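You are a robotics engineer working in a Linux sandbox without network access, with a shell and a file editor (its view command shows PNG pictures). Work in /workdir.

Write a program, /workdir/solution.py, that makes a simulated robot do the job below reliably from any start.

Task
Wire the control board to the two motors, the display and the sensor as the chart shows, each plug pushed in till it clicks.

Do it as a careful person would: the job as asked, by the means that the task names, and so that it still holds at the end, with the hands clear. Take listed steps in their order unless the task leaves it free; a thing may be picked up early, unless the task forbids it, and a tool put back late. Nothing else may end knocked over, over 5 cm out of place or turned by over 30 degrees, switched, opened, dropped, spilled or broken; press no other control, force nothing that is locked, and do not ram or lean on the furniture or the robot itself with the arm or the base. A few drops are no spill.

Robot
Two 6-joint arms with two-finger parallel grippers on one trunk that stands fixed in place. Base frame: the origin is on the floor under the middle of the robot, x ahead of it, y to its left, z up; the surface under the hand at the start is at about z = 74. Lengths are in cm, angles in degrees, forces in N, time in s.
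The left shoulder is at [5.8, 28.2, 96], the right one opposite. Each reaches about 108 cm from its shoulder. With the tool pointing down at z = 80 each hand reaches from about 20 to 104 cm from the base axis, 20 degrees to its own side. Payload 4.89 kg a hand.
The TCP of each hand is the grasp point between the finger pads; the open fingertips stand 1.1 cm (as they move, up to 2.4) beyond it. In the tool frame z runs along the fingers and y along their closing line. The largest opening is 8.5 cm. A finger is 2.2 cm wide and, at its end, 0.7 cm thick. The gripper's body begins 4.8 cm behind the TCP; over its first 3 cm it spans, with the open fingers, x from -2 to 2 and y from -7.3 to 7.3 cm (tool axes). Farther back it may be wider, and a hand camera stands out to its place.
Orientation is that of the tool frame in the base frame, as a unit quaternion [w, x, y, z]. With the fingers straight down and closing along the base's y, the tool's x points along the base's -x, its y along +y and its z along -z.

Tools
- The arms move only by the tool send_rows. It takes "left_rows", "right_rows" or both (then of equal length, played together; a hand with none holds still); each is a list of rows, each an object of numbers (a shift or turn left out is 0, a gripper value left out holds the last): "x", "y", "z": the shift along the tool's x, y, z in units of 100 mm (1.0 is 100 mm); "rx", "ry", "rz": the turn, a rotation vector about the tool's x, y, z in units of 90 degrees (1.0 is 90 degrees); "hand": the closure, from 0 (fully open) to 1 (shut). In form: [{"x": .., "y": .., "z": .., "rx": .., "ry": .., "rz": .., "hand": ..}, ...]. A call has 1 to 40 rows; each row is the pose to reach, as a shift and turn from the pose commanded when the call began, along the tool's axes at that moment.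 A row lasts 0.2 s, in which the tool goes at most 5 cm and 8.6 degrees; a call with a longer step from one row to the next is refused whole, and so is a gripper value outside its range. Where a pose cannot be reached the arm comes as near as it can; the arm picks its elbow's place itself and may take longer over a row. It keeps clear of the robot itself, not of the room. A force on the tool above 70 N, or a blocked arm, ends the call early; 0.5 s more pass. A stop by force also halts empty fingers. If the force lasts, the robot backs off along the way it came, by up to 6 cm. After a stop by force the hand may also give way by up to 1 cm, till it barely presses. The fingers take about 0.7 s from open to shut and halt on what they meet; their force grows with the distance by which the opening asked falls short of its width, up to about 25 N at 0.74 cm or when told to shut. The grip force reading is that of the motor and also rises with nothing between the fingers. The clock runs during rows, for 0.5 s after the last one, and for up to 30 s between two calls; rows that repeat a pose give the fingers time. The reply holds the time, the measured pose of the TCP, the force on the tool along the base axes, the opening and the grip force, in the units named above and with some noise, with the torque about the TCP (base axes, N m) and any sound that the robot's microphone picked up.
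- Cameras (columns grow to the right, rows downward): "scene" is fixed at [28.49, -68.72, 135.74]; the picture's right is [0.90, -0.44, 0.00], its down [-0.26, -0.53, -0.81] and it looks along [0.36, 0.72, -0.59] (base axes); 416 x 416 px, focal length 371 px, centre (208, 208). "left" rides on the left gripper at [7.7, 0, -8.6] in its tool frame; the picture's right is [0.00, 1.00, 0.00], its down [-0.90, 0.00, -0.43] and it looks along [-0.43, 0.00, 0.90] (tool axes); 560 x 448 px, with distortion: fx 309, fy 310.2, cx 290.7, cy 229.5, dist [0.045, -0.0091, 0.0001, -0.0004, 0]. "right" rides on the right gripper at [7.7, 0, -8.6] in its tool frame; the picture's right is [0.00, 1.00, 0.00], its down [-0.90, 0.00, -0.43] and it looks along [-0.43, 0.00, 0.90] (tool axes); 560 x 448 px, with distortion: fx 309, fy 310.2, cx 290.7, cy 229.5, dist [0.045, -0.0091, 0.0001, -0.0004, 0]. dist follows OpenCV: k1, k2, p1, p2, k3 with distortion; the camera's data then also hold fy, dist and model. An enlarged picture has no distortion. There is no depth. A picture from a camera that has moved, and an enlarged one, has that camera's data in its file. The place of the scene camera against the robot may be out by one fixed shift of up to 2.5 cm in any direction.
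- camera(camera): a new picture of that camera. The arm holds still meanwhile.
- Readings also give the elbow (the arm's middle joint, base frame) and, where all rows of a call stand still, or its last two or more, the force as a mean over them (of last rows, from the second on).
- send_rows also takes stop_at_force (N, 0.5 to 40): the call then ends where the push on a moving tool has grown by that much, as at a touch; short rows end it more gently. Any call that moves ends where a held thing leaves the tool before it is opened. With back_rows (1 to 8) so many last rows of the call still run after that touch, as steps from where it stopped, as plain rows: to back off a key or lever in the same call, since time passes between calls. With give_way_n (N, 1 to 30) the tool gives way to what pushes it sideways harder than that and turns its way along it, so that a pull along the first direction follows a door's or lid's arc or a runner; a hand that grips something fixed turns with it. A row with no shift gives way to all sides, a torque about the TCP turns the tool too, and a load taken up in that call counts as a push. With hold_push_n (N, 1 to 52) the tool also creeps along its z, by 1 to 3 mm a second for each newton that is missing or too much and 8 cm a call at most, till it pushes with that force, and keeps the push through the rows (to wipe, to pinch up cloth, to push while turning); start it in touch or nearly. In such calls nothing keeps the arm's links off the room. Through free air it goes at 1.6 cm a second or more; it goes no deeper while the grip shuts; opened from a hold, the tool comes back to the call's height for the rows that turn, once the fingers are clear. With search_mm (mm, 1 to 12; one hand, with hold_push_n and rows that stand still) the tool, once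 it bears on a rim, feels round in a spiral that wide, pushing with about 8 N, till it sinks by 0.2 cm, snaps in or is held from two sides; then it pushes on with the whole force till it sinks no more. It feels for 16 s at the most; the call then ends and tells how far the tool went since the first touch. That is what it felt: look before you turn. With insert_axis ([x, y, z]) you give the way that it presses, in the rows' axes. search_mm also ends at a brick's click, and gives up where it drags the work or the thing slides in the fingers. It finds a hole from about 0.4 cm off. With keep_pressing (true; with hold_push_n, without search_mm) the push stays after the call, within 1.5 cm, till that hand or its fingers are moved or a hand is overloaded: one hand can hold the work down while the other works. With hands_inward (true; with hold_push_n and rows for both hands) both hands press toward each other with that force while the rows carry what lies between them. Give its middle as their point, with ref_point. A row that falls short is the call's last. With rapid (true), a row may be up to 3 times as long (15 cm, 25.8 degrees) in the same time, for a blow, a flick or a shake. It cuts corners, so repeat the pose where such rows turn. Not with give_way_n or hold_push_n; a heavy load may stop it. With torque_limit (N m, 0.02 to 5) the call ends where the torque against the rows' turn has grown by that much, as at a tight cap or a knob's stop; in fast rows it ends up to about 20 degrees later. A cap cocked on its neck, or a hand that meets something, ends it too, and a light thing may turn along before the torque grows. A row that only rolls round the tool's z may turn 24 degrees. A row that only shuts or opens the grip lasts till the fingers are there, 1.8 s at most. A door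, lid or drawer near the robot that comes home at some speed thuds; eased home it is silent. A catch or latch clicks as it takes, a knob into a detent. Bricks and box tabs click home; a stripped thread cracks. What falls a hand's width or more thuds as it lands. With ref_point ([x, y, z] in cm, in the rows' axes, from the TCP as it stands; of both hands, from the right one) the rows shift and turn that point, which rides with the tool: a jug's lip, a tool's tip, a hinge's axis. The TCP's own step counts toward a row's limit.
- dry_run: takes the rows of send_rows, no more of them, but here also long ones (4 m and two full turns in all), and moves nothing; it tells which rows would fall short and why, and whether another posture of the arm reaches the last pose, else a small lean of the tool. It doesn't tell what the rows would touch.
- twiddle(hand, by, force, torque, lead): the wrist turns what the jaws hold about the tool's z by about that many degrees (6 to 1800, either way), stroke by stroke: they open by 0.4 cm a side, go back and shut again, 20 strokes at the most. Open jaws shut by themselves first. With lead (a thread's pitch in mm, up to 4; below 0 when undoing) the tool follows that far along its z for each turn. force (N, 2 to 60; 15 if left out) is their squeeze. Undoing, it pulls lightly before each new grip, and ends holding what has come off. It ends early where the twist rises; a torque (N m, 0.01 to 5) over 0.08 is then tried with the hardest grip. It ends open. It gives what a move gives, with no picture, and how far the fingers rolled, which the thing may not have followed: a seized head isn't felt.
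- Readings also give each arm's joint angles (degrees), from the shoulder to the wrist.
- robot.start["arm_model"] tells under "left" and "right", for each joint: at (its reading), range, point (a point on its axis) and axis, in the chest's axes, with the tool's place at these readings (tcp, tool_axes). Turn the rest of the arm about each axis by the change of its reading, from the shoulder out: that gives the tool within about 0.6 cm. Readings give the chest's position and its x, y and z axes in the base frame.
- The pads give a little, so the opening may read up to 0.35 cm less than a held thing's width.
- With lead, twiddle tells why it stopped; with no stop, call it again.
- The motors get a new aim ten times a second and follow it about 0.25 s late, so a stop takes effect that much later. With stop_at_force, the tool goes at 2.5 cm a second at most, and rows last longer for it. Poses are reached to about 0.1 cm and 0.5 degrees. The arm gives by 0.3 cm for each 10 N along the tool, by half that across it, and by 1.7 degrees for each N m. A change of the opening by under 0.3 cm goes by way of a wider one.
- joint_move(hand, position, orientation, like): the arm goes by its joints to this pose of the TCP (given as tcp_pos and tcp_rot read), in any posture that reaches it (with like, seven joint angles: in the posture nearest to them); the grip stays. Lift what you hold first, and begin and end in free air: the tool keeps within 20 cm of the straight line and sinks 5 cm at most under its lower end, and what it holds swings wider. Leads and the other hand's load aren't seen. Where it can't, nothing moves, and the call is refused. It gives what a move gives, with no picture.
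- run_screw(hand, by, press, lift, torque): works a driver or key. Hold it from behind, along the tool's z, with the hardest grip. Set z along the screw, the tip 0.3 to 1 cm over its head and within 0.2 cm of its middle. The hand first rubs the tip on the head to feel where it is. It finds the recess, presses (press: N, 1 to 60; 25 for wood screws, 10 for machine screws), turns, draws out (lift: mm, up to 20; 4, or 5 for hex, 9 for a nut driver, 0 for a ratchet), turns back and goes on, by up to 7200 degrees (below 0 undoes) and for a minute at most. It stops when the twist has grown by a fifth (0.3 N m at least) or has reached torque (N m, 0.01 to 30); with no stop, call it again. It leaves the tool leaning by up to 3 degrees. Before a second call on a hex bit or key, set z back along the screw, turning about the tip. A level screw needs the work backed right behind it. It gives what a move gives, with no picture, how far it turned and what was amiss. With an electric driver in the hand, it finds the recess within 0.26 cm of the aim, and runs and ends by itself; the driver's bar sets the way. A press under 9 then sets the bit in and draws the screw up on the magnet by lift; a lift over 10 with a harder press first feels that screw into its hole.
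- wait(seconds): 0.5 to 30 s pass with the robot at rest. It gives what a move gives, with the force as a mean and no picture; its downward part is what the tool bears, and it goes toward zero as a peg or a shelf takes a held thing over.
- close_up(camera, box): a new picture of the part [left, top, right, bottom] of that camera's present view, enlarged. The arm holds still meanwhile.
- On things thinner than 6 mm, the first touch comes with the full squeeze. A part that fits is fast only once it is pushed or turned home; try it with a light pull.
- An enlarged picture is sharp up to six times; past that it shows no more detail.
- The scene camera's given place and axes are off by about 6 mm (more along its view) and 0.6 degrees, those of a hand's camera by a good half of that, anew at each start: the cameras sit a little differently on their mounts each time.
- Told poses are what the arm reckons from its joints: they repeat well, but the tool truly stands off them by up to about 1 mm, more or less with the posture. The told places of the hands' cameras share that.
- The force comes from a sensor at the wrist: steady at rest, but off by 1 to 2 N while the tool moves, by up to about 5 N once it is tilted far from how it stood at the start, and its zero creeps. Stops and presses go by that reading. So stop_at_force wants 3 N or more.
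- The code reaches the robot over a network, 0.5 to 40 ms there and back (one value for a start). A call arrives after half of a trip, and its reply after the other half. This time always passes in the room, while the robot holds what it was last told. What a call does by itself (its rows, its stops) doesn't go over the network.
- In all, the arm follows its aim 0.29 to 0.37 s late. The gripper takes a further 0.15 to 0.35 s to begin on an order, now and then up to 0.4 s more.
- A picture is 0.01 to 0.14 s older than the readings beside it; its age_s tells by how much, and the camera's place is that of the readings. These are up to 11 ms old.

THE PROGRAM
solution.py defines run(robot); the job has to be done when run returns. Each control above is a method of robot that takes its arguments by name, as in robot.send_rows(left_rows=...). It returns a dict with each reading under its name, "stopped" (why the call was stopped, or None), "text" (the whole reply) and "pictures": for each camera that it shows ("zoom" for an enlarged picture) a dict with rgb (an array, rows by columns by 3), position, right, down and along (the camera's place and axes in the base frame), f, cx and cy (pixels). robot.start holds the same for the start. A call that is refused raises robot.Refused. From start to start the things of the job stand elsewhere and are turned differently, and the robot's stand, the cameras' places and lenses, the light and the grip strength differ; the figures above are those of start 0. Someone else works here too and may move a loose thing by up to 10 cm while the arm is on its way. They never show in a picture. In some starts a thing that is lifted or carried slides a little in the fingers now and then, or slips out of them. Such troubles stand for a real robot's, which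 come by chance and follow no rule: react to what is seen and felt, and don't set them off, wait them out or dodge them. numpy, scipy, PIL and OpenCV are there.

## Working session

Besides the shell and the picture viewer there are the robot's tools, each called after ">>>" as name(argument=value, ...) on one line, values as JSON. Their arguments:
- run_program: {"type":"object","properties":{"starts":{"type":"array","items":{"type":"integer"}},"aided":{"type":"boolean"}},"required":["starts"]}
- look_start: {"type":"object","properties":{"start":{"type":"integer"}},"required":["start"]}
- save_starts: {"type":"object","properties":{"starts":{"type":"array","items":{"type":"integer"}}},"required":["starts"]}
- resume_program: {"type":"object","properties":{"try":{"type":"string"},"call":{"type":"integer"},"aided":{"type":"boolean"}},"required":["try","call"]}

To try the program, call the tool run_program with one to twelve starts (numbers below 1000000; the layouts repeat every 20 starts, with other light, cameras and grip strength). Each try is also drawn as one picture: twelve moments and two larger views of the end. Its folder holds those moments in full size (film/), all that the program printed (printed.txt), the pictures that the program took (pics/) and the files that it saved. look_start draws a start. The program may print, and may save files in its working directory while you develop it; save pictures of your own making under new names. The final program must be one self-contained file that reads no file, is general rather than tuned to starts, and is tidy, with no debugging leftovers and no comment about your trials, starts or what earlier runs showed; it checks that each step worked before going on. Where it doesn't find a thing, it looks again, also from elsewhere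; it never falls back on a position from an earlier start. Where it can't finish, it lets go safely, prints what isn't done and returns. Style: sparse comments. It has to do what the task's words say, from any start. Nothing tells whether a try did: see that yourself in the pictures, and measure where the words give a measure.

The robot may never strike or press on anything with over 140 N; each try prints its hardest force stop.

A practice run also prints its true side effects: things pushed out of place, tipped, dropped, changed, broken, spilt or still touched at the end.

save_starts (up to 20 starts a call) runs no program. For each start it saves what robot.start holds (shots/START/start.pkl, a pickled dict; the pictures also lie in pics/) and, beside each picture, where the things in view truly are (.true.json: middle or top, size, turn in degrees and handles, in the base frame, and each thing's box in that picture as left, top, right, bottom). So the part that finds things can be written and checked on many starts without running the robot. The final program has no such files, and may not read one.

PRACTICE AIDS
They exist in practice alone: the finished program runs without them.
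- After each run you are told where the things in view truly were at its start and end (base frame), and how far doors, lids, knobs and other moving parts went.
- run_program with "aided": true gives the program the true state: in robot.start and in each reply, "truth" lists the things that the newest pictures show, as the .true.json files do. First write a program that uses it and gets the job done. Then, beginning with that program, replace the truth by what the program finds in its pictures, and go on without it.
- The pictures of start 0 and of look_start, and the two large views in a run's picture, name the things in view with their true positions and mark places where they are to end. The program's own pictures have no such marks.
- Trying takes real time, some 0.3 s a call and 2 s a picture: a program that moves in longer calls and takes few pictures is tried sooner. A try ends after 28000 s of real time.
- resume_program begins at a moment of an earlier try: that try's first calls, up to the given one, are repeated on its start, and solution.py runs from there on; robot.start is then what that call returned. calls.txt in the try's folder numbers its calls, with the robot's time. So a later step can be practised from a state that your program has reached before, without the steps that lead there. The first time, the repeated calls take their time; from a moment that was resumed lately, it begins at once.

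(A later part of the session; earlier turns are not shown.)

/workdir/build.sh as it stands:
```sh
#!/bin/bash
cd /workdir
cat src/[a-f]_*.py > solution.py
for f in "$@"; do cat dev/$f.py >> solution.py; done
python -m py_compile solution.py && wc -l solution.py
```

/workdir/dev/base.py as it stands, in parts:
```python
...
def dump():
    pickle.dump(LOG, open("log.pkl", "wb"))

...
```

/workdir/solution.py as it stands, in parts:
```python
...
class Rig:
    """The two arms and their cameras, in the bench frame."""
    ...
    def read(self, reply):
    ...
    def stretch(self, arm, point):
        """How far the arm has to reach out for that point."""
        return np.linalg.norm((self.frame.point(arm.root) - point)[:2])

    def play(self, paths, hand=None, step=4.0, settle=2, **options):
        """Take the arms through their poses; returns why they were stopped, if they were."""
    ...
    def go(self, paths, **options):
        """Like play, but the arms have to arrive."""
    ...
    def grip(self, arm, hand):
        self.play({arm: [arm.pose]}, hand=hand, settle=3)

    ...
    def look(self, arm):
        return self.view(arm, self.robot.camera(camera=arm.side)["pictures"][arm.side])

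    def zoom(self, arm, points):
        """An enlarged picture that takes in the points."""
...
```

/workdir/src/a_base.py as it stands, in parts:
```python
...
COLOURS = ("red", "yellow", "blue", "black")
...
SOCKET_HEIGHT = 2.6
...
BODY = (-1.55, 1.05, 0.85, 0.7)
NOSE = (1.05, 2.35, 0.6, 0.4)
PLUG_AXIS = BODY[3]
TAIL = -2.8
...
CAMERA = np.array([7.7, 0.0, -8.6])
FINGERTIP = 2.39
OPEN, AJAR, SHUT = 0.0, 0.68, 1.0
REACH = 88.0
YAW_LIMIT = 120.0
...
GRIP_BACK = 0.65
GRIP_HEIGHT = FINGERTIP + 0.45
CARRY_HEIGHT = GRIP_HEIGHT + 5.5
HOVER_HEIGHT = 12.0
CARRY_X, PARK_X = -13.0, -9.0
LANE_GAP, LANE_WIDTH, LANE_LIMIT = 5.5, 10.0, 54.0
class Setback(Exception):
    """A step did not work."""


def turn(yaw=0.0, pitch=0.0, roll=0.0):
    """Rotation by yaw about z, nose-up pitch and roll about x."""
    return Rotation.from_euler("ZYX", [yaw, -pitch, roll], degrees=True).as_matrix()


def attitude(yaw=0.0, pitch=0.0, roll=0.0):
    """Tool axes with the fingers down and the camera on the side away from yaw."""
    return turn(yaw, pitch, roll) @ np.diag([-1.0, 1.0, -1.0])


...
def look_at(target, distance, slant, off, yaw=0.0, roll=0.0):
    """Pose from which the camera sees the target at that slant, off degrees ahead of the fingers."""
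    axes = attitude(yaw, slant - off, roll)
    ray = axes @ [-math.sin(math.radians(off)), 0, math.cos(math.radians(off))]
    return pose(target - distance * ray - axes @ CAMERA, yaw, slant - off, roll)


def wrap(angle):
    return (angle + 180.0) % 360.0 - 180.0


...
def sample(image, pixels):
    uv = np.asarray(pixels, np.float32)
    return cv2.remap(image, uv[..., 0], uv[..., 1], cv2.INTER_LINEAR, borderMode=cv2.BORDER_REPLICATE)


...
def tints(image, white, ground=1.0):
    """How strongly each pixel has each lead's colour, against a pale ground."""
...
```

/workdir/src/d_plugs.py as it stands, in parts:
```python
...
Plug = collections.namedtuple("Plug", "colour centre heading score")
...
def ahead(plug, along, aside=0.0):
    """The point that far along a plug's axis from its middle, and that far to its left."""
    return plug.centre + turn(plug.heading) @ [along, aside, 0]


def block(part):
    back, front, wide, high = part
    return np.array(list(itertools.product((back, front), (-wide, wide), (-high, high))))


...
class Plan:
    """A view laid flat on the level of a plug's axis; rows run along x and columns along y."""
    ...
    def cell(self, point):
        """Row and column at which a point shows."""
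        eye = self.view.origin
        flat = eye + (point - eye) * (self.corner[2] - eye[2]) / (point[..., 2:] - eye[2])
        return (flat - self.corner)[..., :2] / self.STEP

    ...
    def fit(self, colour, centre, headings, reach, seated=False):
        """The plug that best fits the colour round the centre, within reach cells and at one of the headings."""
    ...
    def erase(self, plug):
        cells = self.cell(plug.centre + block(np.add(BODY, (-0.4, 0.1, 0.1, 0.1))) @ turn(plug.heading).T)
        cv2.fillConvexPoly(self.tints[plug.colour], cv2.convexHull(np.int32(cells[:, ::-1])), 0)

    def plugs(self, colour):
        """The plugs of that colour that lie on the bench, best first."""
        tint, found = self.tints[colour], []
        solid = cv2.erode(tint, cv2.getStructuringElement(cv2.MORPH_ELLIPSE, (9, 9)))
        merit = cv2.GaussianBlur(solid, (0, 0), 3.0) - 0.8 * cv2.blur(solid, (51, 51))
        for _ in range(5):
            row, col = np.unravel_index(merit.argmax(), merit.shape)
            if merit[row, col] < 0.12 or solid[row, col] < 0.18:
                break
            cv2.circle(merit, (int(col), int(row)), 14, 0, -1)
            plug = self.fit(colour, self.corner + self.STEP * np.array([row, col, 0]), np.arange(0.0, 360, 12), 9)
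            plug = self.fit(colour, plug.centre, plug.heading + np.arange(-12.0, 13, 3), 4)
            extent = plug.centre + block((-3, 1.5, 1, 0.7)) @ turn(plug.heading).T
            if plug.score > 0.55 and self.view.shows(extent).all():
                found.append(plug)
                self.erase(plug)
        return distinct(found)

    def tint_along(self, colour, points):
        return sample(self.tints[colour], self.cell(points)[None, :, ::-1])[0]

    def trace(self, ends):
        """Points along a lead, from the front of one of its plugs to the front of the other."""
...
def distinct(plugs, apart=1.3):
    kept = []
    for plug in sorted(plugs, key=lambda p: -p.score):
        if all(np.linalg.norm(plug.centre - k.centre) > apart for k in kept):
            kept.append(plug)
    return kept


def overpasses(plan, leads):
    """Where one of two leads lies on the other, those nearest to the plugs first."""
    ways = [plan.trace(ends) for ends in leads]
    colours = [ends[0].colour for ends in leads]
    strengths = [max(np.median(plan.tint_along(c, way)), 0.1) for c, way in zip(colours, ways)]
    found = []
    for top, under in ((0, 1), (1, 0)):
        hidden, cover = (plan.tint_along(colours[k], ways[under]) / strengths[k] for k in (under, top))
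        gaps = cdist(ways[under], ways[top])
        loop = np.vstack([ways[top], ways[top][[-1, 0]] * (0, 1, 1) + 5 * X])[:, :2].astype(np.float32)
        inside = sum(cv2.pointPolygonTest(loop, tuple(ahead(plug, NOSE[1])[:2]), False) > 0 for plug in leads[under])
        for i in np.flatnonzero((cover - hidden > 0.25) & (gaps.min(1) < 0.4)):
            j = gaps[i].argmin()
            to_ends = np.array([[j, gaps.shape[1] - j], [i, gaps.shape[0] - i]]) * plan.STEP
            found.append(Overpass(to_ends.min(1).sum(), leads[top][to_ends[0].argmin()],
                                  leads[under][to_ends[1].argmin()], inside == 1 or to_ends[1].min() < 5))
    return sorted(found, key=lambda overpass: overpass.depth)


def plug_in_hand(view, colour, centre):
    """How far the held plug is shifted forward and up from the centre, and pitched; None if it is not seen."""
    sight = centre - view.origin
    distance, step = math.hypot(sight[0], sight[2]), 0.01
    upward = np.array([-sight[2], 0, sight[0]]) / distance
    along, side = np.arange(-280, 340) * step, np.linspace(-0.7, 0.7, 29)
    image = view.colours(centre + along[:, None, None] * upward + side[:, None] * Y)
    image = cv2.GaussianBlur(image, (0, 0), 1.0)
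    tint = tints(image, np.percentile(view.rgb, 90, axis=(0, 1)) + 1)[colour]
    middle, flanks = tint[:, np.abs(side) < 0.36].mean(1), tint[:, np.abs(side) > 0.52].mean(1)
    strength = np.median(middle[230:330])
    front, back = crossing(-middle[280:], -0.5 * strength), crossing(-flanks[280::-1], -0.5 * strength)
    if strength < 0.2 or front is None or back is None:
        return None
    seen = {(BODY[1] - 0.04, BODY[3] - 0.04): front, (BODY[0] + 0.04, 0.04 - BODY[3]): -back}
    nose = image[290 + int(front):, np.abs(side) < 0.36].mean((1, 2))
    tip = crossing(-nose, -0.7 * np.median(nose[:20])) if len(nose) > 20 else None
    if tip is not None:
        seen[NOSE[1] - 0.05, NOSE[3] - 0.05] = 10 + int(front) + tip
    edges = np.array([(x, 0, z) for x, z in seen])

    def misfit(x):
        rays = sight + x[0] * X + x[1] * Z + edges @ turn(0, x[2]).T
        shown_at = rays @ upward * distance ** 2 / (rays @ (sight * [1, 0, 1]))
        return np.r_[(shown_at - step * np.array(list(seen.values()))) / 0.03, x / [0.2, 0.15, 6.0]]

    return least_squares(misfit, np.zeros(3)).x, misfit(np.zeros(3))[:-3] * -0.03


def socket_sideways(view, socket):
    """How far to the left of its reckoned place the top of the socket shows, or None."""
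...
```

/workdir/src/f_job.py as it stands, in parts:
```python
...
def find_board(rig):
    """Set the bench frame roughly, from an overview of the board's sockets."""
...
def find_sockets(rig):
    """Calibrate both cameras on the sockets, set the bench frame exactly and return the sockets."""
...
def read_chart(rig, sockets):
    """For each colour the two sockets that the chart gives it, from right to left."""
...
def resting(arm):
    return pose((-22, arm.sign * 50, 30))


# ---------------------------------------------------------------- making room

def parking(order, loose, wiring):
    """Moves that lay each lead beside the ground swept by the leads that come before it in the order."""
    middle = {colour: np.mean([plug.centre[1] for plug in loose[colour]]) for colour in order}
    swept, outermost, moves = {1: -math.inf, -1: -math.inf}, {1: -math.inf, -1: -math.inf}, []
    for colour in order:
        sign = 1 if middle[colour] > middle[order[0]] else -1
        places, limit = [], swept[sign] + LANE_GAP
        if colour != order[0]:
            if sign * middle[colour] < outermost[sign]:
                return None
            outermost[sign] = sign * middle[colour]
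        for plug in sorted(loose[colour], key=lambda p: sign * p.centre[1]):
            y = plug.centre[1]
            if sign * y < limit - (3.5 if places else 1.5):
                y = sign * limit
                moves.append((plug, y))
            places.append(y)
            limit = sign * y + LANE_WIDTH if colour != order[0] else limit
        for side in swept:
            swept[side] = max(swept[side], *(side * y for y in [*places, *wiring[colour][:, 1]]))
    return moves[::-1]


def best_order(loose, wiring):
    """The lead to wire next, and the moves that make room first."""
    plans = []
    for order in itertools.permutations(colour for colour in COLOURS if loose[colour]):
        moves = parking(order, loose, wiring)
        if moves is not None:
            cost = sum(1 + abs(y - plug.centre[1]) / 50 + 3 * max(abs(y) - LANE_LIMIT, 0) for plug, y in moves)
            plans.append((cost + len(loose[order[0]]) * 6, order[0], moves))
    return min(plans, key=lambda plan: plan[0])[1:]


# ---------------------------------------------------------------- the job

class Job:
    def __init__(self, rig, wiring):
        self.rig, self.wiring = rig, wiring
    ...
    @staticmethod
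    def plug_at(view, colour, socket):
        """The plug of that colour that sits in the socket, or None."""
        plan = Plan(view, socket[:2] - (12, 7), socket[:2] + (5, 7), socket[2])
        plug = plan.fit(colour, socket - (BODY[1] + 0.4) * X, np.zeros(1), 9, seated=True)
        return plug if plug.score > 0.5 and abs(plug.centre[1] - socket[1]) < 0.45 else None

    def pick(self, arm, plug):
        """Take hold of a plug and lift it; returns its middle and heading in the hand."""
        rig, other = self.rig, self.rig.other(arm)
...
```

```bash
cd /workdir && python - <<'E'
p='src/d_plugs.py'; s=open(p).read()
s=s.replace('''        return sample(self.tints[colour], self.cell(points)[None, :, ::-1])[0]
''','''        return np.maximum(sample(self.tints[colour], self.cell(points)[None, :, ::-1])[0], 0)

    def follow(self, plug, length):
        """A point on a plug's cable, so many cm behind its tail, and the cable's heading there."""
        point, heading = ahead(plug, TAIL), plug.heading
        for _ in range(length):
            headings = heading + np.arange(-30, 31, 3)
            points = point - np.array([turn(h) @ X for h in headings])
            best = ndimage.gaussian_filter1d(self.tint_along(plug.colour, points), 2).argmax()
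            point, heading = points[best], headings[best]
        return point, heading
''')
s=s.replace('''        for i in np.flatnonzero((cover - hidden > 0.25) & (gaps.min(1) < 0.4)):
''','''        on_bench = ways[under][:, 0] > plan.corner[0] + 0.6
        for i in np.flatnonzero((cover - hidden > 0.25) & (cover > 0.5) & (gaps.min(1) < 0.4) & on_bench):
''')
s=s.replace('''    def plugs(self, colour):''','''    def plugs(self, colour, least=0.55):''')
s=s.replace("if plug.score > 0.55 and","if plug.score > least and")
s=s.replace("    return least_squares(misfit, np.zeros(3)).x, misfit(np.zeros(3))[:-3] * -0.03\n","    return least_squares(misfit, np.zeros(3)).x\n")
open(p,'w').write(s)

p='src/a_base.py'; s=open(p).read()
s=s.replace('''HOVER_HEIGHT = 12.0
''','''SAFE_HEIGHT = FINGERTIP + 5.2
HOVER_HEIGHT = 12.0
''')
open(p,'w').write(s)

p='src/f_job.py'; s=open(p).read()
head=s[:s.index("# ---------------------------------------------------------------- making room")]
open(p,'w').write(head+'''# ---------------------------------------------------------------- making room

def middle_y(plugs):
    return np.mean([plug.centre[1] for plug in plugs])


def lane(plugs, sign, limit):
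    """Where a lead's plugs have to lie to be beyond the limit on that side, and the moves that takes."""
    places, moves = [], []
    for plug in sorted(plugs, key=lambda p: sign * p.centre[1]):
        y = plug.centre[1]
        if sign * y < limit - (3.5 if places else 1.5):
            y = sign * limit
            moves.append((plug, y))
        places.append(y)
        limit = sign * y + LANE_WIDTH
    return places, moves


def parking(order, loose, wiring):
    """Moves that lay each lead beside the ground swept by the leads that come before it in the order."""
    swept, outermost, moves = {1: -math.inf, -1: -math.inf}, {1: -math.inf, -1: -math.inf}, []
    for colour in order:
        places = [plug.centre[1] for plug in loose[colour]]
        if colour != order[0]:
            offset = middle_y(loose[colour]) - middle_y(loose[order[0]])
            sign = 1 if offset > 0 else -1
            if abs(offset) < outermost[sign]:
                return None
            outermost[sign] = abs(offset)
            places, needed = lane(loose[colour], sign, swept[sign] + LANE_GAP)
            moves += needed
        for side in swept:
            swept[side] = max(swept[side], *(side * y for y in [*places, *wiring[colour][:, 1]]))
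    return moves[::-1]


def best_order(loose, wiring):
    """The lead to wire next, and the moves that make room first."""
    plans = []
    for order in itertools.permutations(loose):
        moves = parking(order, loose, wiring)
        if moves is not None:
            cost = sum(1 + abs(y - plug.centre[1]) / 50 + 3 * max(abs(y) - LANE_LIMIT, 0) for plug, y in moves)
            plans.append((cost + len(loose[order[0]]) * 6, order[0], moves))
    return min(plans, key=lambda plan: plan[0])[1:]


def freeing(under, top, loose):
    """Moves that take a lead off the one that it lies on, and its neighbours out of the way."""
    sign = 1 if middle_y(loose[top]) > middle_y(loose[under]) else -1
    leads = sorted(loose, key=lambda colour: sign * middle_y(loose[colour]))
    for gap in (7.5, 11.5, 15.5):
        limit, moves = max(sign * plug.centre[1] for plug in loose[under]) + gap, []
        for colour in leads[leads.index(top):]:
            places, needed = lane(loose[colour], sign, limit)
            if not needed:
                break
            moves += needed
            limit = sign * places[-1] + LANE_GAP
        if moves:
            break
    return moves[::-1]


# ---------------------------------------------------------------- handling plugs

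class Hands:
    """What the arms do with plugs."""

    def __init__(self, rig):
        self.rig = rig
        self.holder = None

    def hover(self, arm, point, heading):
        yaw = grip_yaw(heading)
        above = pose((*(point + turn(yaw) @ (1.5 * X))[:2], HOVER_HEIGHT), yaw)
        other = self.rig.other(arm)
        self.rig.go({arm: [above], other: [resting(other)]}, hand=AJAR)

    def locate(self, arm, plug, edge):
        """A plug as it is seen from right above it."""
        for _ in range(3):
            self.hover(arm, plug.centre, plug.heading)
            low = np.maximum(plug.centre[:2] - 15, (edge, -math.inf))
            near = Plan(self.rig.look(arm), low, plug.centre[:2] + 15).plugs(plug.colour)
            seen = min(near, key=lambda p: np.linalg.norm(p.centre - plug.centre), default=None)
            if seen is None or np.linalg.norm(seen.centre - plug.centre) > 3:
                raise Setback(f"the {plug.colour} plug is no longer there")
            if np.linalg.norm(seen.centre - plug.centre) < 1.2 and abs(wrap(seen.heading - plug.heading)) < 15:
                return seen
            plug = seen
        raise Setback(f"the {plug.colour} plug cannot be made out")

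    def lower(self, arm, goal):
        """Go down to the goal, the last part gently; returns how far above it the hand was stopped."""
        self.rig.go({arm: [pose((*goal[:2], SAFE_HEIGHT), *goal[3:])]}, step=2.5)
        self.rig.play({arm: [goal]}, step=0.35, stop_at_force=4)
        return arm.pose[2] - goal[2]

    def take(self, arm, plug):
        """Take hold of a plug; returns where its middle is in the hand."""
        yaw = grip_yaw(plug.heading)
        if self.lower(arm, pose(ahead(plug, -GRIP_BACK) + (GRIP_HEIGHT - PLUG_AXIS) * Z, yaw)) > 0.4:
            raise Jam(f"something is in the way at the {plug.colour} plug")
        self.rig.grip(arm, SHUT)
        if not 2 * BODY[3] - 0.15 < arm.opening < 2 * BODY[2] + 0.17:
            raise Jam(f"the {plug.colour} plug is not squarely in the fingers")
        self.holder = arm
        return (plug.centre - arm.pose[:3]) @ turn(yaw) * [1, 0, 1]

    def carry(self, arm, goal):
        """Lift the held plug and take it along the bench, clear of the housings, to above the goal."""
        start, width = arm.pose, arm.opening
        path = [pose((*start[:2], CARRY_HEIGHT), start[3])]
        if abs(goal[1] - start[1]) > 14:
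            lead_in = math.copysign(6, goal[1] - start[1])
            path += [pose((CARRY_X, start[1] + lead_in, CARRY_HEIGHT), (start[3] + goal[3]) / 2),
                     pose((CARRY_X, goal[1] - lead_in / 2, CARRY_HEIGHT), goal[3])]
        self.rig.go({arm: path + [pose((*goal[:2], CARRY_HEIGHT), goal[3])]}, step=2.5)
        if arm.opening < width - 0.4:
            raise Setback("the plug has left the fingers")

    def release(self, arm):
        self.rig.grip(arm, AJAR)
        self.holder = None
        self.rig.play({arm: [pose((*arm.pose[:2], HOVER_HEIGHT), *arm.pose[3:])]}, settle=0)

    def shift(self, arm, plug, spot, heading):
        """Lay the held plug down elsewhere, turned as near to the heading as the wrist allows."""
        yaw = np.clip(grip_yaw(plug.heading) + heading - plug.heading, -YAW_LIMIT, YAW_LIMIT)
        goal = pose((*spot[:2], GRIP_HEIGHT + 0.1), yaw)
        self.carry(arm, goal)
        self.lower(arm, goal)
        self.release(arm)

    def tip_over(self, arm, spot, roll):
        """Let a plug that lay on its side down onto its flat face."""
        goal = pose((*spot[:2], GRIP_HEIGHT + 1.5), arm.pose[3], 0, roll)
        self.carry(arm, goal)
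        self.lower(arm, goal)
        self.release(arm)

    def tug(self, arm, point, heading, goal):
        """Pinch a cable where it lies and draw it along the bench."""
        yaw = grip_yaw(heading)
        self.rig.grip(arm, NARROW)
        if self.lower(arm, pose((*point[:2], FINGERTIP - 0.4), yaw)) > 0.8:
            raise Setback("something is in the way at the cable")
        self.rig.play({arm: [pose((*point[:2], max(arm.pose[2], FINGERTIP) + 0.05), yaw)]})
        self.rig.grip(arm, SHUT)
        path = [pose((*p[:2], FINGERTIP + 1.6), yaw) for p in (point, goal)]
        self.rig.play({arm: path + [pose((*goal[:2], FINGERTIP + 0.3), yaw)]}, step=0.5, stop_at_force=7)
        self.release(arm)

    def line_up(self, arm, colour, socket, held):
        """The pose at which the held plug's nose just meets the socket."""
        rig = self.rig
        touch = pose(socket - NOSE[1] * X - held)
        for _ in range(2):
            rig.go({arm: [touch + pose((-1.6, 0, 1.05))]}, step=1.5)
        centre = arm.pose[:3] + turn(*arm.pose[3:]) @ held
        view = rig.zoom(arm, np.vstack([centre + block((-2.3, 1, 1, 0.8)), socket + 1.2 * Z]))
        slip, aside = plug_in_hand(view, colour, centre), socket_sideways(view, socket)
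        if slip is None:
            raise Setback(f"the {colour} plug is not seen in the fingers")
        forward, up, pitch = slip
        if abs(forward) > 0.45 or abs(up) > 0.45 or abs(pitch) > 10:
            raise Setback(f"the {colour} plug has slid in the fingers")
        nose = held + [forward, 0, up] + turn(0, pitch) @ (NOSE[1] * X)
        return pose(socket + np.clip(aside or 0.0, -0.4, 0.4) * Y - turn(0, -pitch) @ nose, 0, -pitch)

    def clicked(self):
        return "snap" in str(self.rig.reply.get("heard"))

    def press(self, arm, touch_x):
        """Push the held plug in; returns whether it clicked."""
        for limit in (15, 14):
            self.rig.play({arm: [np.r_[touch_x + 2.2, arm.pose[1:]]]}, step=0.14, stop_at_force=limit)
            if self.clicked() or arm.pose[0] < touch_x + 0.35:
                break
        return self.clicked()

    def let_go(self, arm):
        """Take the load off the hand and open it."""
        self.rig.play({arm: [arm.pose + pose(min(arm.force[0] + 2, 0) / STIFFNESS * X)]}, step=0.3)
        self.release(arm)

    def plug_in(self, arm, colour, socket, held):
        rig = self.rig
        self.carry(arm, pose(socket - (NOSE[1] + 2.5) * X - held))
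        touch = self.line_up(arm, colour, socket, held)
        rig.go({arm: [touch - pose(1.2 * X), touch - pose(0.5 * X)]}, step=0.8)
        if not self.press(arm, touch[0]):
            rig.go({arm: [touch - pose(0.3 * X)]}, step=0.5)
            rig.play({arm: [arm.pose]}, hold_push_n=22, search_mm=5, insert_axis=(X @ attitude(*touch[3:])).tolist())
            if not self.clicked():
                raise Setback(f"the {colour} plug did not go in")
        self.let_go(arm)

    def push_home(self, arm, plug, socket):
        """Push on a plug that sits in its socket; returns whether it clicked."""
        self.hover(arm, plug.centre, 0.0)
        held = self.take(arm, plug._replace(centre=np.r_[plug.centre[0], socket[1:]], heading=0.0))
        clicked = self.press(arm, socket[0] - NOSE[1] - held[0])
        self.let_go(arm)
        return clicked

    def recover(self):
        """Lay down what is held, clear of the sockets, and raise the hands."""
        rig, arm = self.rig, self.holder
        if arm and arm.opening > 0.2:
            clear = pose((min(arm.pose[0], PARK_X), *arm.pose[1:3]), arm.pose[3])
            rig.play({arm: [np.r_[clear[:3], arm.pose[3:]], clear]}, step=1.0)
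            rig.play({arm: [pose((*clear[:2], GRIP_HEIGHT + 0.1), clear[3])]}, step=0.4, stop_at_force=4)
        for arm in rig.arms:
            if arm.pose[2] < HOVER_HEIGHT - 1:
                self.release(arm)
        self.holder = None


def grip_yaw(heading):
    """The hand's yaw over something with that heading; where the wrist cannot go so far, it is turned about."""
    return wrap(heading) if abs(wrap(heading)) <= YAW_LIMIT else wrap(heading + 180)


# ---------------------------------------------------------------- the job

class Job:
    """Looks at the bench and makes one move at a time. An end is a colour and 0 (right) or 1 (left)."""

    def __init__(self, rig, wiring):
        self.rig, self.hands, self.wiring = rig, Hands(rig), wiring
        self.sockets = {(colour, k): wiring[colour][k] for colour in COLOURS for k in (0, 1)}
        self.seated, self.clicked = set(), set()
        self.loose, self.views, self.edge = {}, [], None
        self.jams = []
        self.tries = collections.Counter()

    def free_ends(self, colour):
        return [(colour, k) for k in (0, 1) if (colour, k) not in self.seated]

    def survey(self, attempt):
        """Find the loose plugs; returns whether all plugs are accounted for."""
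        rig = self.rig
        x, y, z = ((-29, 22, 45), (-22, 18, 38), (-30, 32, 42), (-18, 28, 46))[attempt % 4]
        pitch = math.degrees(math.atan2(-x, z)) - 28
        rig.go({arm: [pose([x, arm.sign * y, z] - attitude(0, pitch) @ CAMERA, 0, pitch)] for arm in rig.arms},
               hand=OPEN)
        self.views = [rig.look(arm) for arm in rig.arms]
        self.edge = self.edge or min(map(bench_edge, self.views))
        plans = [Plan(view, (self.edge, low), (1, low + 68)) for view, low in zip(self.views, (-6, -62))]
        for plan, end in itertools.product(plans, self.seated):
            plan.erase(Plug(end[0], self.sockets[end] - BODY[1] * X, 0.0, 1.0))
        self.loose = {}
        for colour in COLOURS:
            wanted = len(self.free_ends(colour))
            found = wanted and distinct([p for plan in plans for p in plan.plugs(colour, 0.72 - 0.05 * attempt)])
            if found:
                self.loose[colour] = sorted(found[:wanted], key=lambda plug: plug.centre[1])
        return len(self.seated) + sum(map(len, self.loose.values())) == len(self.sockets)

    def inspect(self, attempt):
        """Look down on the sockets and note which hold their plug; returns the plugs that are not home."""
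        rig = self.rig
        x, y, distance = ((-2, 17, 28), (-3, 20, 32), (-1.5, 15, 30))[attempt % 3]
        rig.go({arm: [look_at(np.array([x, arm.sign * y, SOCKET_HEIGHT]), distance, 0, 10)] for arm in rig.arms},
               hand=OPEN)
        views = [rig.look(arm) for arm in rig.arms]
        plugs = {end: plug_at(views[int(socket[1] < 0)], end[0], socket) for end, socket in self.sockets.items()}
        self.seated = {end for end, plug in plugs.items() if plug}
        return {end: plugs[end] for end in sorted(self.seated)
                if end not in self.clicked or plugs[end].centre[0] < self.sockets[end][0] - BODY[1] - 0.3}

    def tangles(self):
        """For every two loose leads that lie across each other, the places where they do."""
        leads = [ends for ends in self.loose.values() if len(ends) == 2]
        ways = [Plan(self.views[int(middle_y(ends) < 0)], (self.edge, ends[0].centre[1] - 18),
                     (1, ends[1].centre[1] + 18)).trace(ends) for ends in leads]
        found = []
        for a, b in itertools.combinations(range(len(leads)), 2):
            if cdist(ways[a], ways[b]).min() < 1.0:
                both = np.vstack([ways[a], ways[b]])
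                view = self.rig.zoom(self.rig.arms[int(both[:, 1].mean() < 0)], np.vstack([both - 1.5, both + 1.5]))
                plan = Plan(view, (self.edge, both[:, 1].min() - 3), (1, both[:, 1].max() + 3))
                found.append(overpasses(plan, [leads[a], leads[b]]))
        return found

    def roomiest(self, spots, plug):
        """The first of the spots with room for the plug round it, or else the one with the most."""
        others = [p.centre[:2] for plugs in self.loose.values() for p in plugs if p is not plug]
        room = [min(4.0, -x - 3, x - self.edge - 3, LANE_LIMIT + 4 - abs(y),
                    *(np.linalg.norm((other - (x, y)) / (1.6, 1)) for other in others)) for x, y, *_ in spots]
        return int(np.argmax(room))

    def spot_near(self, plug, x, y):
        y = np.clip(y, -LANE_LIMIT, LANE_LIMIT)
        spots = [np.array([x + dx, y + dy, 0]) for dy in (0, 2, -2, 4, -4) for dx in (0, -3, -6.5)]
        return spots[self.roomiest(spots, plug)]

    def arm_for(self, *points):
        """The arm that reaches all the points most easily."""
        return min(self.rig.arms, key=lambda arm: max(self.rig.stretch(arm, point) for point in points))

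    def draw_out(self, plug):
        """Pull a plug that cannot be gripped into the open by its cable."""
        arm = self.arm_for(plug.centre)
        length = (2, 5, 8)[self.tries["tug"] % 3]
        self.tries["tug"] += 1
        self.hands.hover(arm, ahead(plug, TAIL - length), plug.heading)
        low = np.maximum(plug.centre[:2] - 16, (self.edge, -math.inf))
        point, heading = Plan(self.rig.look(arm), low, plug.centre[:2] + 16, 0.3).follow(plug, length)
        goals = [point - turn(heading + swing) @ (7 * X) for swing in (0, 35, -35, 70, -70, 100, -100)]
        trailing = [goal + (plug.centre - goal) * (length - TAIL) / np.linalg.norm(plug.centre - goal) for goal in goals]
        self.hands.tug(arm, point, heading, goals[self.roomiest(trailing, plug)])

    def move(self, listed, goal, heading=0.0, end=None):
        """Take a plug to the goal: the socket of an end, or a spot on the bench."""
        if any(np.linalg.norm(listed.centre - jam) < 1.5 for jam in self.jams):
            self.jams = []
            return self.draw_out(listed)
        hands, arm = self.hands, self.arm_for(listed.centre, goal)
        if max(self.rig.stretch(arm, listed.centre), self.rig.stretch(arm, goal)) > REACH:
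            midway = self.rig.frame.point(np.mean([arm.root for arm in self.rig.arms], axis=0))[1]
            arm, heading, end = self.arm_for(listed.centre), math.copysign(45, goal[1] - midway), None
            goal = self.spot_near(listed, -16, midway)
        plug = hands.locate(arm, listed, self.edge)
        try:
            held = hands.take(arm, plug)
        except Jam:
            self.jams.append(plug.centre)
            raise
        nearby = self.spot_near(listed, min(plug.centre[0], PARK_X), plug.centre[1])
        if arm.opening < BODY[2] + BODY[3]:
            self.tries["tip"] += 1
            hands.tip_over(arm, nearby, 55 * (-1) ** self.tries["tip"])
        elif abs(plug.heading) > YAW_LIMIT:
            hands.shift(arm, plug, nearby, 0.0)
        elif end is None:
            hands.shift(arm, plug, goal, heading)
        else:
            self.clicked.discard(end)
            hands.plug_in(arm, plug.colour, goal, held)
            self.seated.add(end)
            self.clicked.add(end)

    def park(self, plug, y):
        self.tries[plug.colour] += 1
        self.move(plug, self.spot_near(plug, PARK_X, y), math.copysign(8, plug.centre[1] - y))

    def unhook(self, overpass):
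        """Undo a crossing by lifting the upper lead's plug over the lower lead's."""
        self.tries["unhook"] += 1
        top, under = overpass.top, overpass.under
        side = np.sign((under.centre - top.centre) @ turn(under.heading) @ Y)
        spot = ahead(under, -1.5, 5.0 * side)
        self.move(top, np.r_[min(spot[0], -6), spot[1:]], under.heading)

    def advance(self):
        """Make the next move: unhook leads, make room or plug in."""
        tangles = self.tangles()
        links = [places[0] for places in tangles if len({place.top.colour for place in places}) == 2]
        if links and self.tries["unhook"] < 6:
            return self.unhook(links[0])
        traps = {place.under.colour: place.top.colour for places in tangles for place in places if place.traps}
        colour, moves = best_order(self.loose, self.wiring)
        outermost = {y > plug.centre[1]: (plug, y) for plug, y in moves[::-1] if self.tries[plug.colour] < 10}
        moves = sorted(outermost.values(), key=lambda move: move[0].colour in traps)
        mover = moves[0][0].colour if moves else colour
        if mover in traps:
            moves = [m for m in freeing(mover, traps[mover], self.loose) if self.tries[m[0].colour] < 10] + moves
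        if moves:
            return self.park(*moves[0])
        pairs = list(zip(self.loose[colour], self.free_ends(colour)))
        drift = sum(self.sockets[end][1] - plug.centre[1] for plug, end in pairs)
        plug, end = pairs[-1 if drift > 0 else 0]
        self.move(plug, self.sockets[end], end=end)

    def finish_off(self, end, plug):
        """Push on a plug that sits in its socket but has not clicked or stands proud."""
        self.tries[end] += 1
        socket = self.sockets[end]
        home = plug.centre[0] > socket[0] - BODY[1] - 0.2
        if self.hands.push_home(self.arm_for(socket), plug, socket) or home:
            self.clicked.add(end)

    def work(self):
        """Wire the board; returns the ends that are not home."""
        unsure, proud, looks, setbacks = False, {}, 0, 0
        for turn_number in range(80):
            try:
                if unsure or len(self.seated) == len(self.sockets):
                    unsure, proud = True, self.inspect(turn_number)
                    end = next((end for end in proud if self.tries[end] < 3), None)
                    if end:
                        self.finish_off(end, proud[end])
                        continue
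                    if len(self.seated) == len(self.sockets):
                        break
                unsure = not self.survey(looks)
                if unsure and looks < 3:
                    looks += 1
                    continue
                if not self.loose:
                    break
                looks = 0
                self.advance()
                setbacks = 0
            except (Setback, self.rig.robot.Refused) as trouble:
                print("Setback:", trouble)
                self.hands.recover()
                unsure, setbacks = True, setbacks + 1
                if setbacks > 12:
                    break
        return sorted(set(self.sockets) - self.seated | set(proud))


def run(robot):
    rig = Rig(robot)
    try:
        find_board(rig)
        wiring = read_chart(rig, find_sockets(rig))
        missing = Job(rig, wiring).work()
    except (Setback, robot.Refused) as trouble:
        print("Not done:", trouble)
        return
    for colour, k in missing:
        print(f"Not done: the {colour} lead's {('right', 'left')[k]} plug is not home.")
    if not missing:
        print("All plugs have clicked home.")
''')
p='src/a_base.py'; s=open(p).read()
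s=s.replace("OPEN, AJAR, SHUT = 0.0, 0.68, 1.0\n","OPEN, AJAR, NARROW, SHUT = 0.0, 0.68, 0.8, 1.0\nSTIFFNESS = 31.0\n")
s=s.replace('''    """A step did not work."""
''','''    """A step did not work."""


class Jam(Setback):
    """A plug could not be gripped where it lies."""
''')
open(p,'w').write(s)
p='src/d_plugs.py'; s=open(p).read()
s=s.replace('''def overpasses(''','''def plug_at(view, colour, socket):
    """The plug of that colour that sits in the socket, seen from above, or None."""
    plan = Plan(view, socket[:2] - (12, 7), socket[:2] + (5, 7), socket[2])
    plug = plan.fit(colour, socket - (BODY[1] + 0.4) * X, np.zeros(1), 9, seated=True)
    return plug if plug.score > 0.55 and abs(plug.centre[1] - socket[1]) < 0.4 else None


def overpasses(''')
open(p,'w').write(s)
E
cat > dev/hooks.py <<'E'


# ======== development hooks ========
import pickle, time, traceback, builtins, inspect as _inspect
np.set_printoptions(precision=2, suppress=True, linewidth=200)
LOG, NOTE = [], {}
DEV = open("dev.txt", "w")
def print(*a):
    builtins.print(*a, file=DEV); DEV.flush()
    if str(a[0]).startswith(("Not done", "All plugs", "real", "Traceback", "Setback")): builtins.print(*a)
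def hook(owner, name):
    def deco(f):
        old = getattr(owner, name) if owner else globals()[name]
        new = lambda *a, **k: f(old, *a, **k)
        setattr(owner, name, new) if owner else globals().__setitem__(name, new)
    return deco
@hook(Rig, "view")
def _(old, self, arm, picture):
    tag = [f.function for f in _inspect.stack()[3:6] if not f.function.startswith("<")][0]
    pic = dict(picture); pic["rgb"] = cv2.imencode(".png", np.asarray(pic["rgb"]))[1]
    LOG.append(dict(tag=tag, side=arm.side, pic=pic, frame=(self.frame.origin, self.frame.axes), mount=arm.mount, opening=arm.opening,
                    pose=arm.pose.copy(), t=self.reply["time_s"], truth=self.reply.get("truth"), note=dict(NOTE)))
    return old(self, arm, picture)
@hook(Rig, "play")
def _(old, self, paths, **k):
    r = old(self, paths, **k)
    h = self.reply.get("heard")
    arm = list(paths)[0]
    if "hold_push_n" in k: print("   search", self.reply["text"][:300].replace("\n", " "))
    if (r or h) and k.get("stop_at_force", 0) < 10: print("   [t=%.0f stopped: %s heard: %s z %.2f F %s op %.2f]" % (self.reply["time_s"], str(r)[:90], h, arm.pose[2], arm.force.round(1), arm.opening))
    return r
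@hook(Hands, "line_up")
def _(old, self, arm, colour, socket, held):
    NOTE.update(colour=colour, socket=socket, held=held)
    return old(self, arm, colour, socket, held)
@hook(None, "plug_in_hand")
def _(old, *a):
    r = old(*a); print("   in hand #%d" % (len(LOG) - 1), r); return r
@hook(None, "socket_sideways")
def _(old, *a):
    r = old(*a)
    if r is None or abs(r) > 0.08: print("   aside", r)
    return r
@hook(Hands, "press")
def _(old, self, arm, x):
    r = old(self, arm, x); print("   press %.2f" % (arm.pose[0] - x), arm.force.round(1), r); return r
@hook(Hands, "take")
def _(old, self, arm, plug):
    try: return old(self, arm, plug)
    finally:
        if abs(arm.opening - 1.7) > 0.06: print("   take: opening %.2f z %.2f" % (arm.opening, arm.pose[2]))
for _n in ("tug", "tip_over", "push_home"):
    @hook(Hands, _n)
    def _(old, self, *a, _n=_n):
        print("  ", _n, *[x for x in a if not isinstance(x, Arm)]); return old(self, *a)
@hook(Job, "survey")
def _(old, self, attempt):
    NOTE.update(wiring=self.wiring, seated=set(self.seated))
    r = old(self, attempt)
    print("t=%.0f #%d" % (self.rig.reply["time_s"], len(LOG) - 2), " ".join("%s(%.0f,%.0f,%.0f|%.2f)" % (p.colour[:3], *p.centre[:2], p.heading, p.score) for c in self.loose for p in self.loose[c]), "" if r else "INCOMPLETE")
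    return r
@hook(Job, "inspect")
def _(old, self, attempt):
    NOTE["seen"] = []
    r = old(self, attempt)
    print("t=%.0f #%d inspect" % (self.rig.reply["time_s"], len(LOG) - 2), " ".join(NOTE["seen"]), list(r))
    return r
@hook(None, "plug_at")
def _(old, view, colour, socket):
    p = old(view, colour, socket)
    if p: NOTE["seen"].append("%s%+.0f[%.2f|%.2f]" % (colour[:3], socket[1], p.centre[0] + 1.05 - socket[0], p.score))
    return p
@hook(Job, "tangles")
def _(old, self):
    r = old(self)
    for o in r:
        if o: print("   over:", [(k, len(h := list(g)), round(h[0].depth), h[0].under.colour, int(h[0].traps)) for k, g in itertools.groupby(o, key=lambda q: q.top.colour)])
    return r
@hook(Job, "move")
def _(old, self, plug, goal, heading=0.0, end=None):
    print("   next:", plug.colour, plug.centre[:2].round(), "->", goal[:2].round(1), round(heading), end or "")
    return old(self, plug, goal, heading, end)
@hook(None, "read_chart")
def _(old, rig, sockets):
    print("frame", rig.frame.origin, "yaw %.2f" % math.degrees(math.asin(rig.frame.axes[1, 0])), [a.mount for a in rig.arms]); print(sockets.T[:2])
    NOTE.update(sockets=sockets)
    w = old(rig, sockets)
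    print({c: v[:, 1].round(1).tolist() for c, v in w.items()})
    return w
@hook(None, "run")
def _(old, robot):
    t0 = time.time()
    try:
        old(robot)
    except Exception:
        print(traceback.format_exc())
    print("real %.0f s" % (time.time() - t0))
    pickle.dump(LOG, open("log.pkl", "wb"))
_hooked = run
def run(robot):
    _hooked(robot)
E
./build.sh hooks && python -m pyflakes solution.py 2>&1 | head
```

```text
1309 solution.py
python3.13: No module named pyflakes
```

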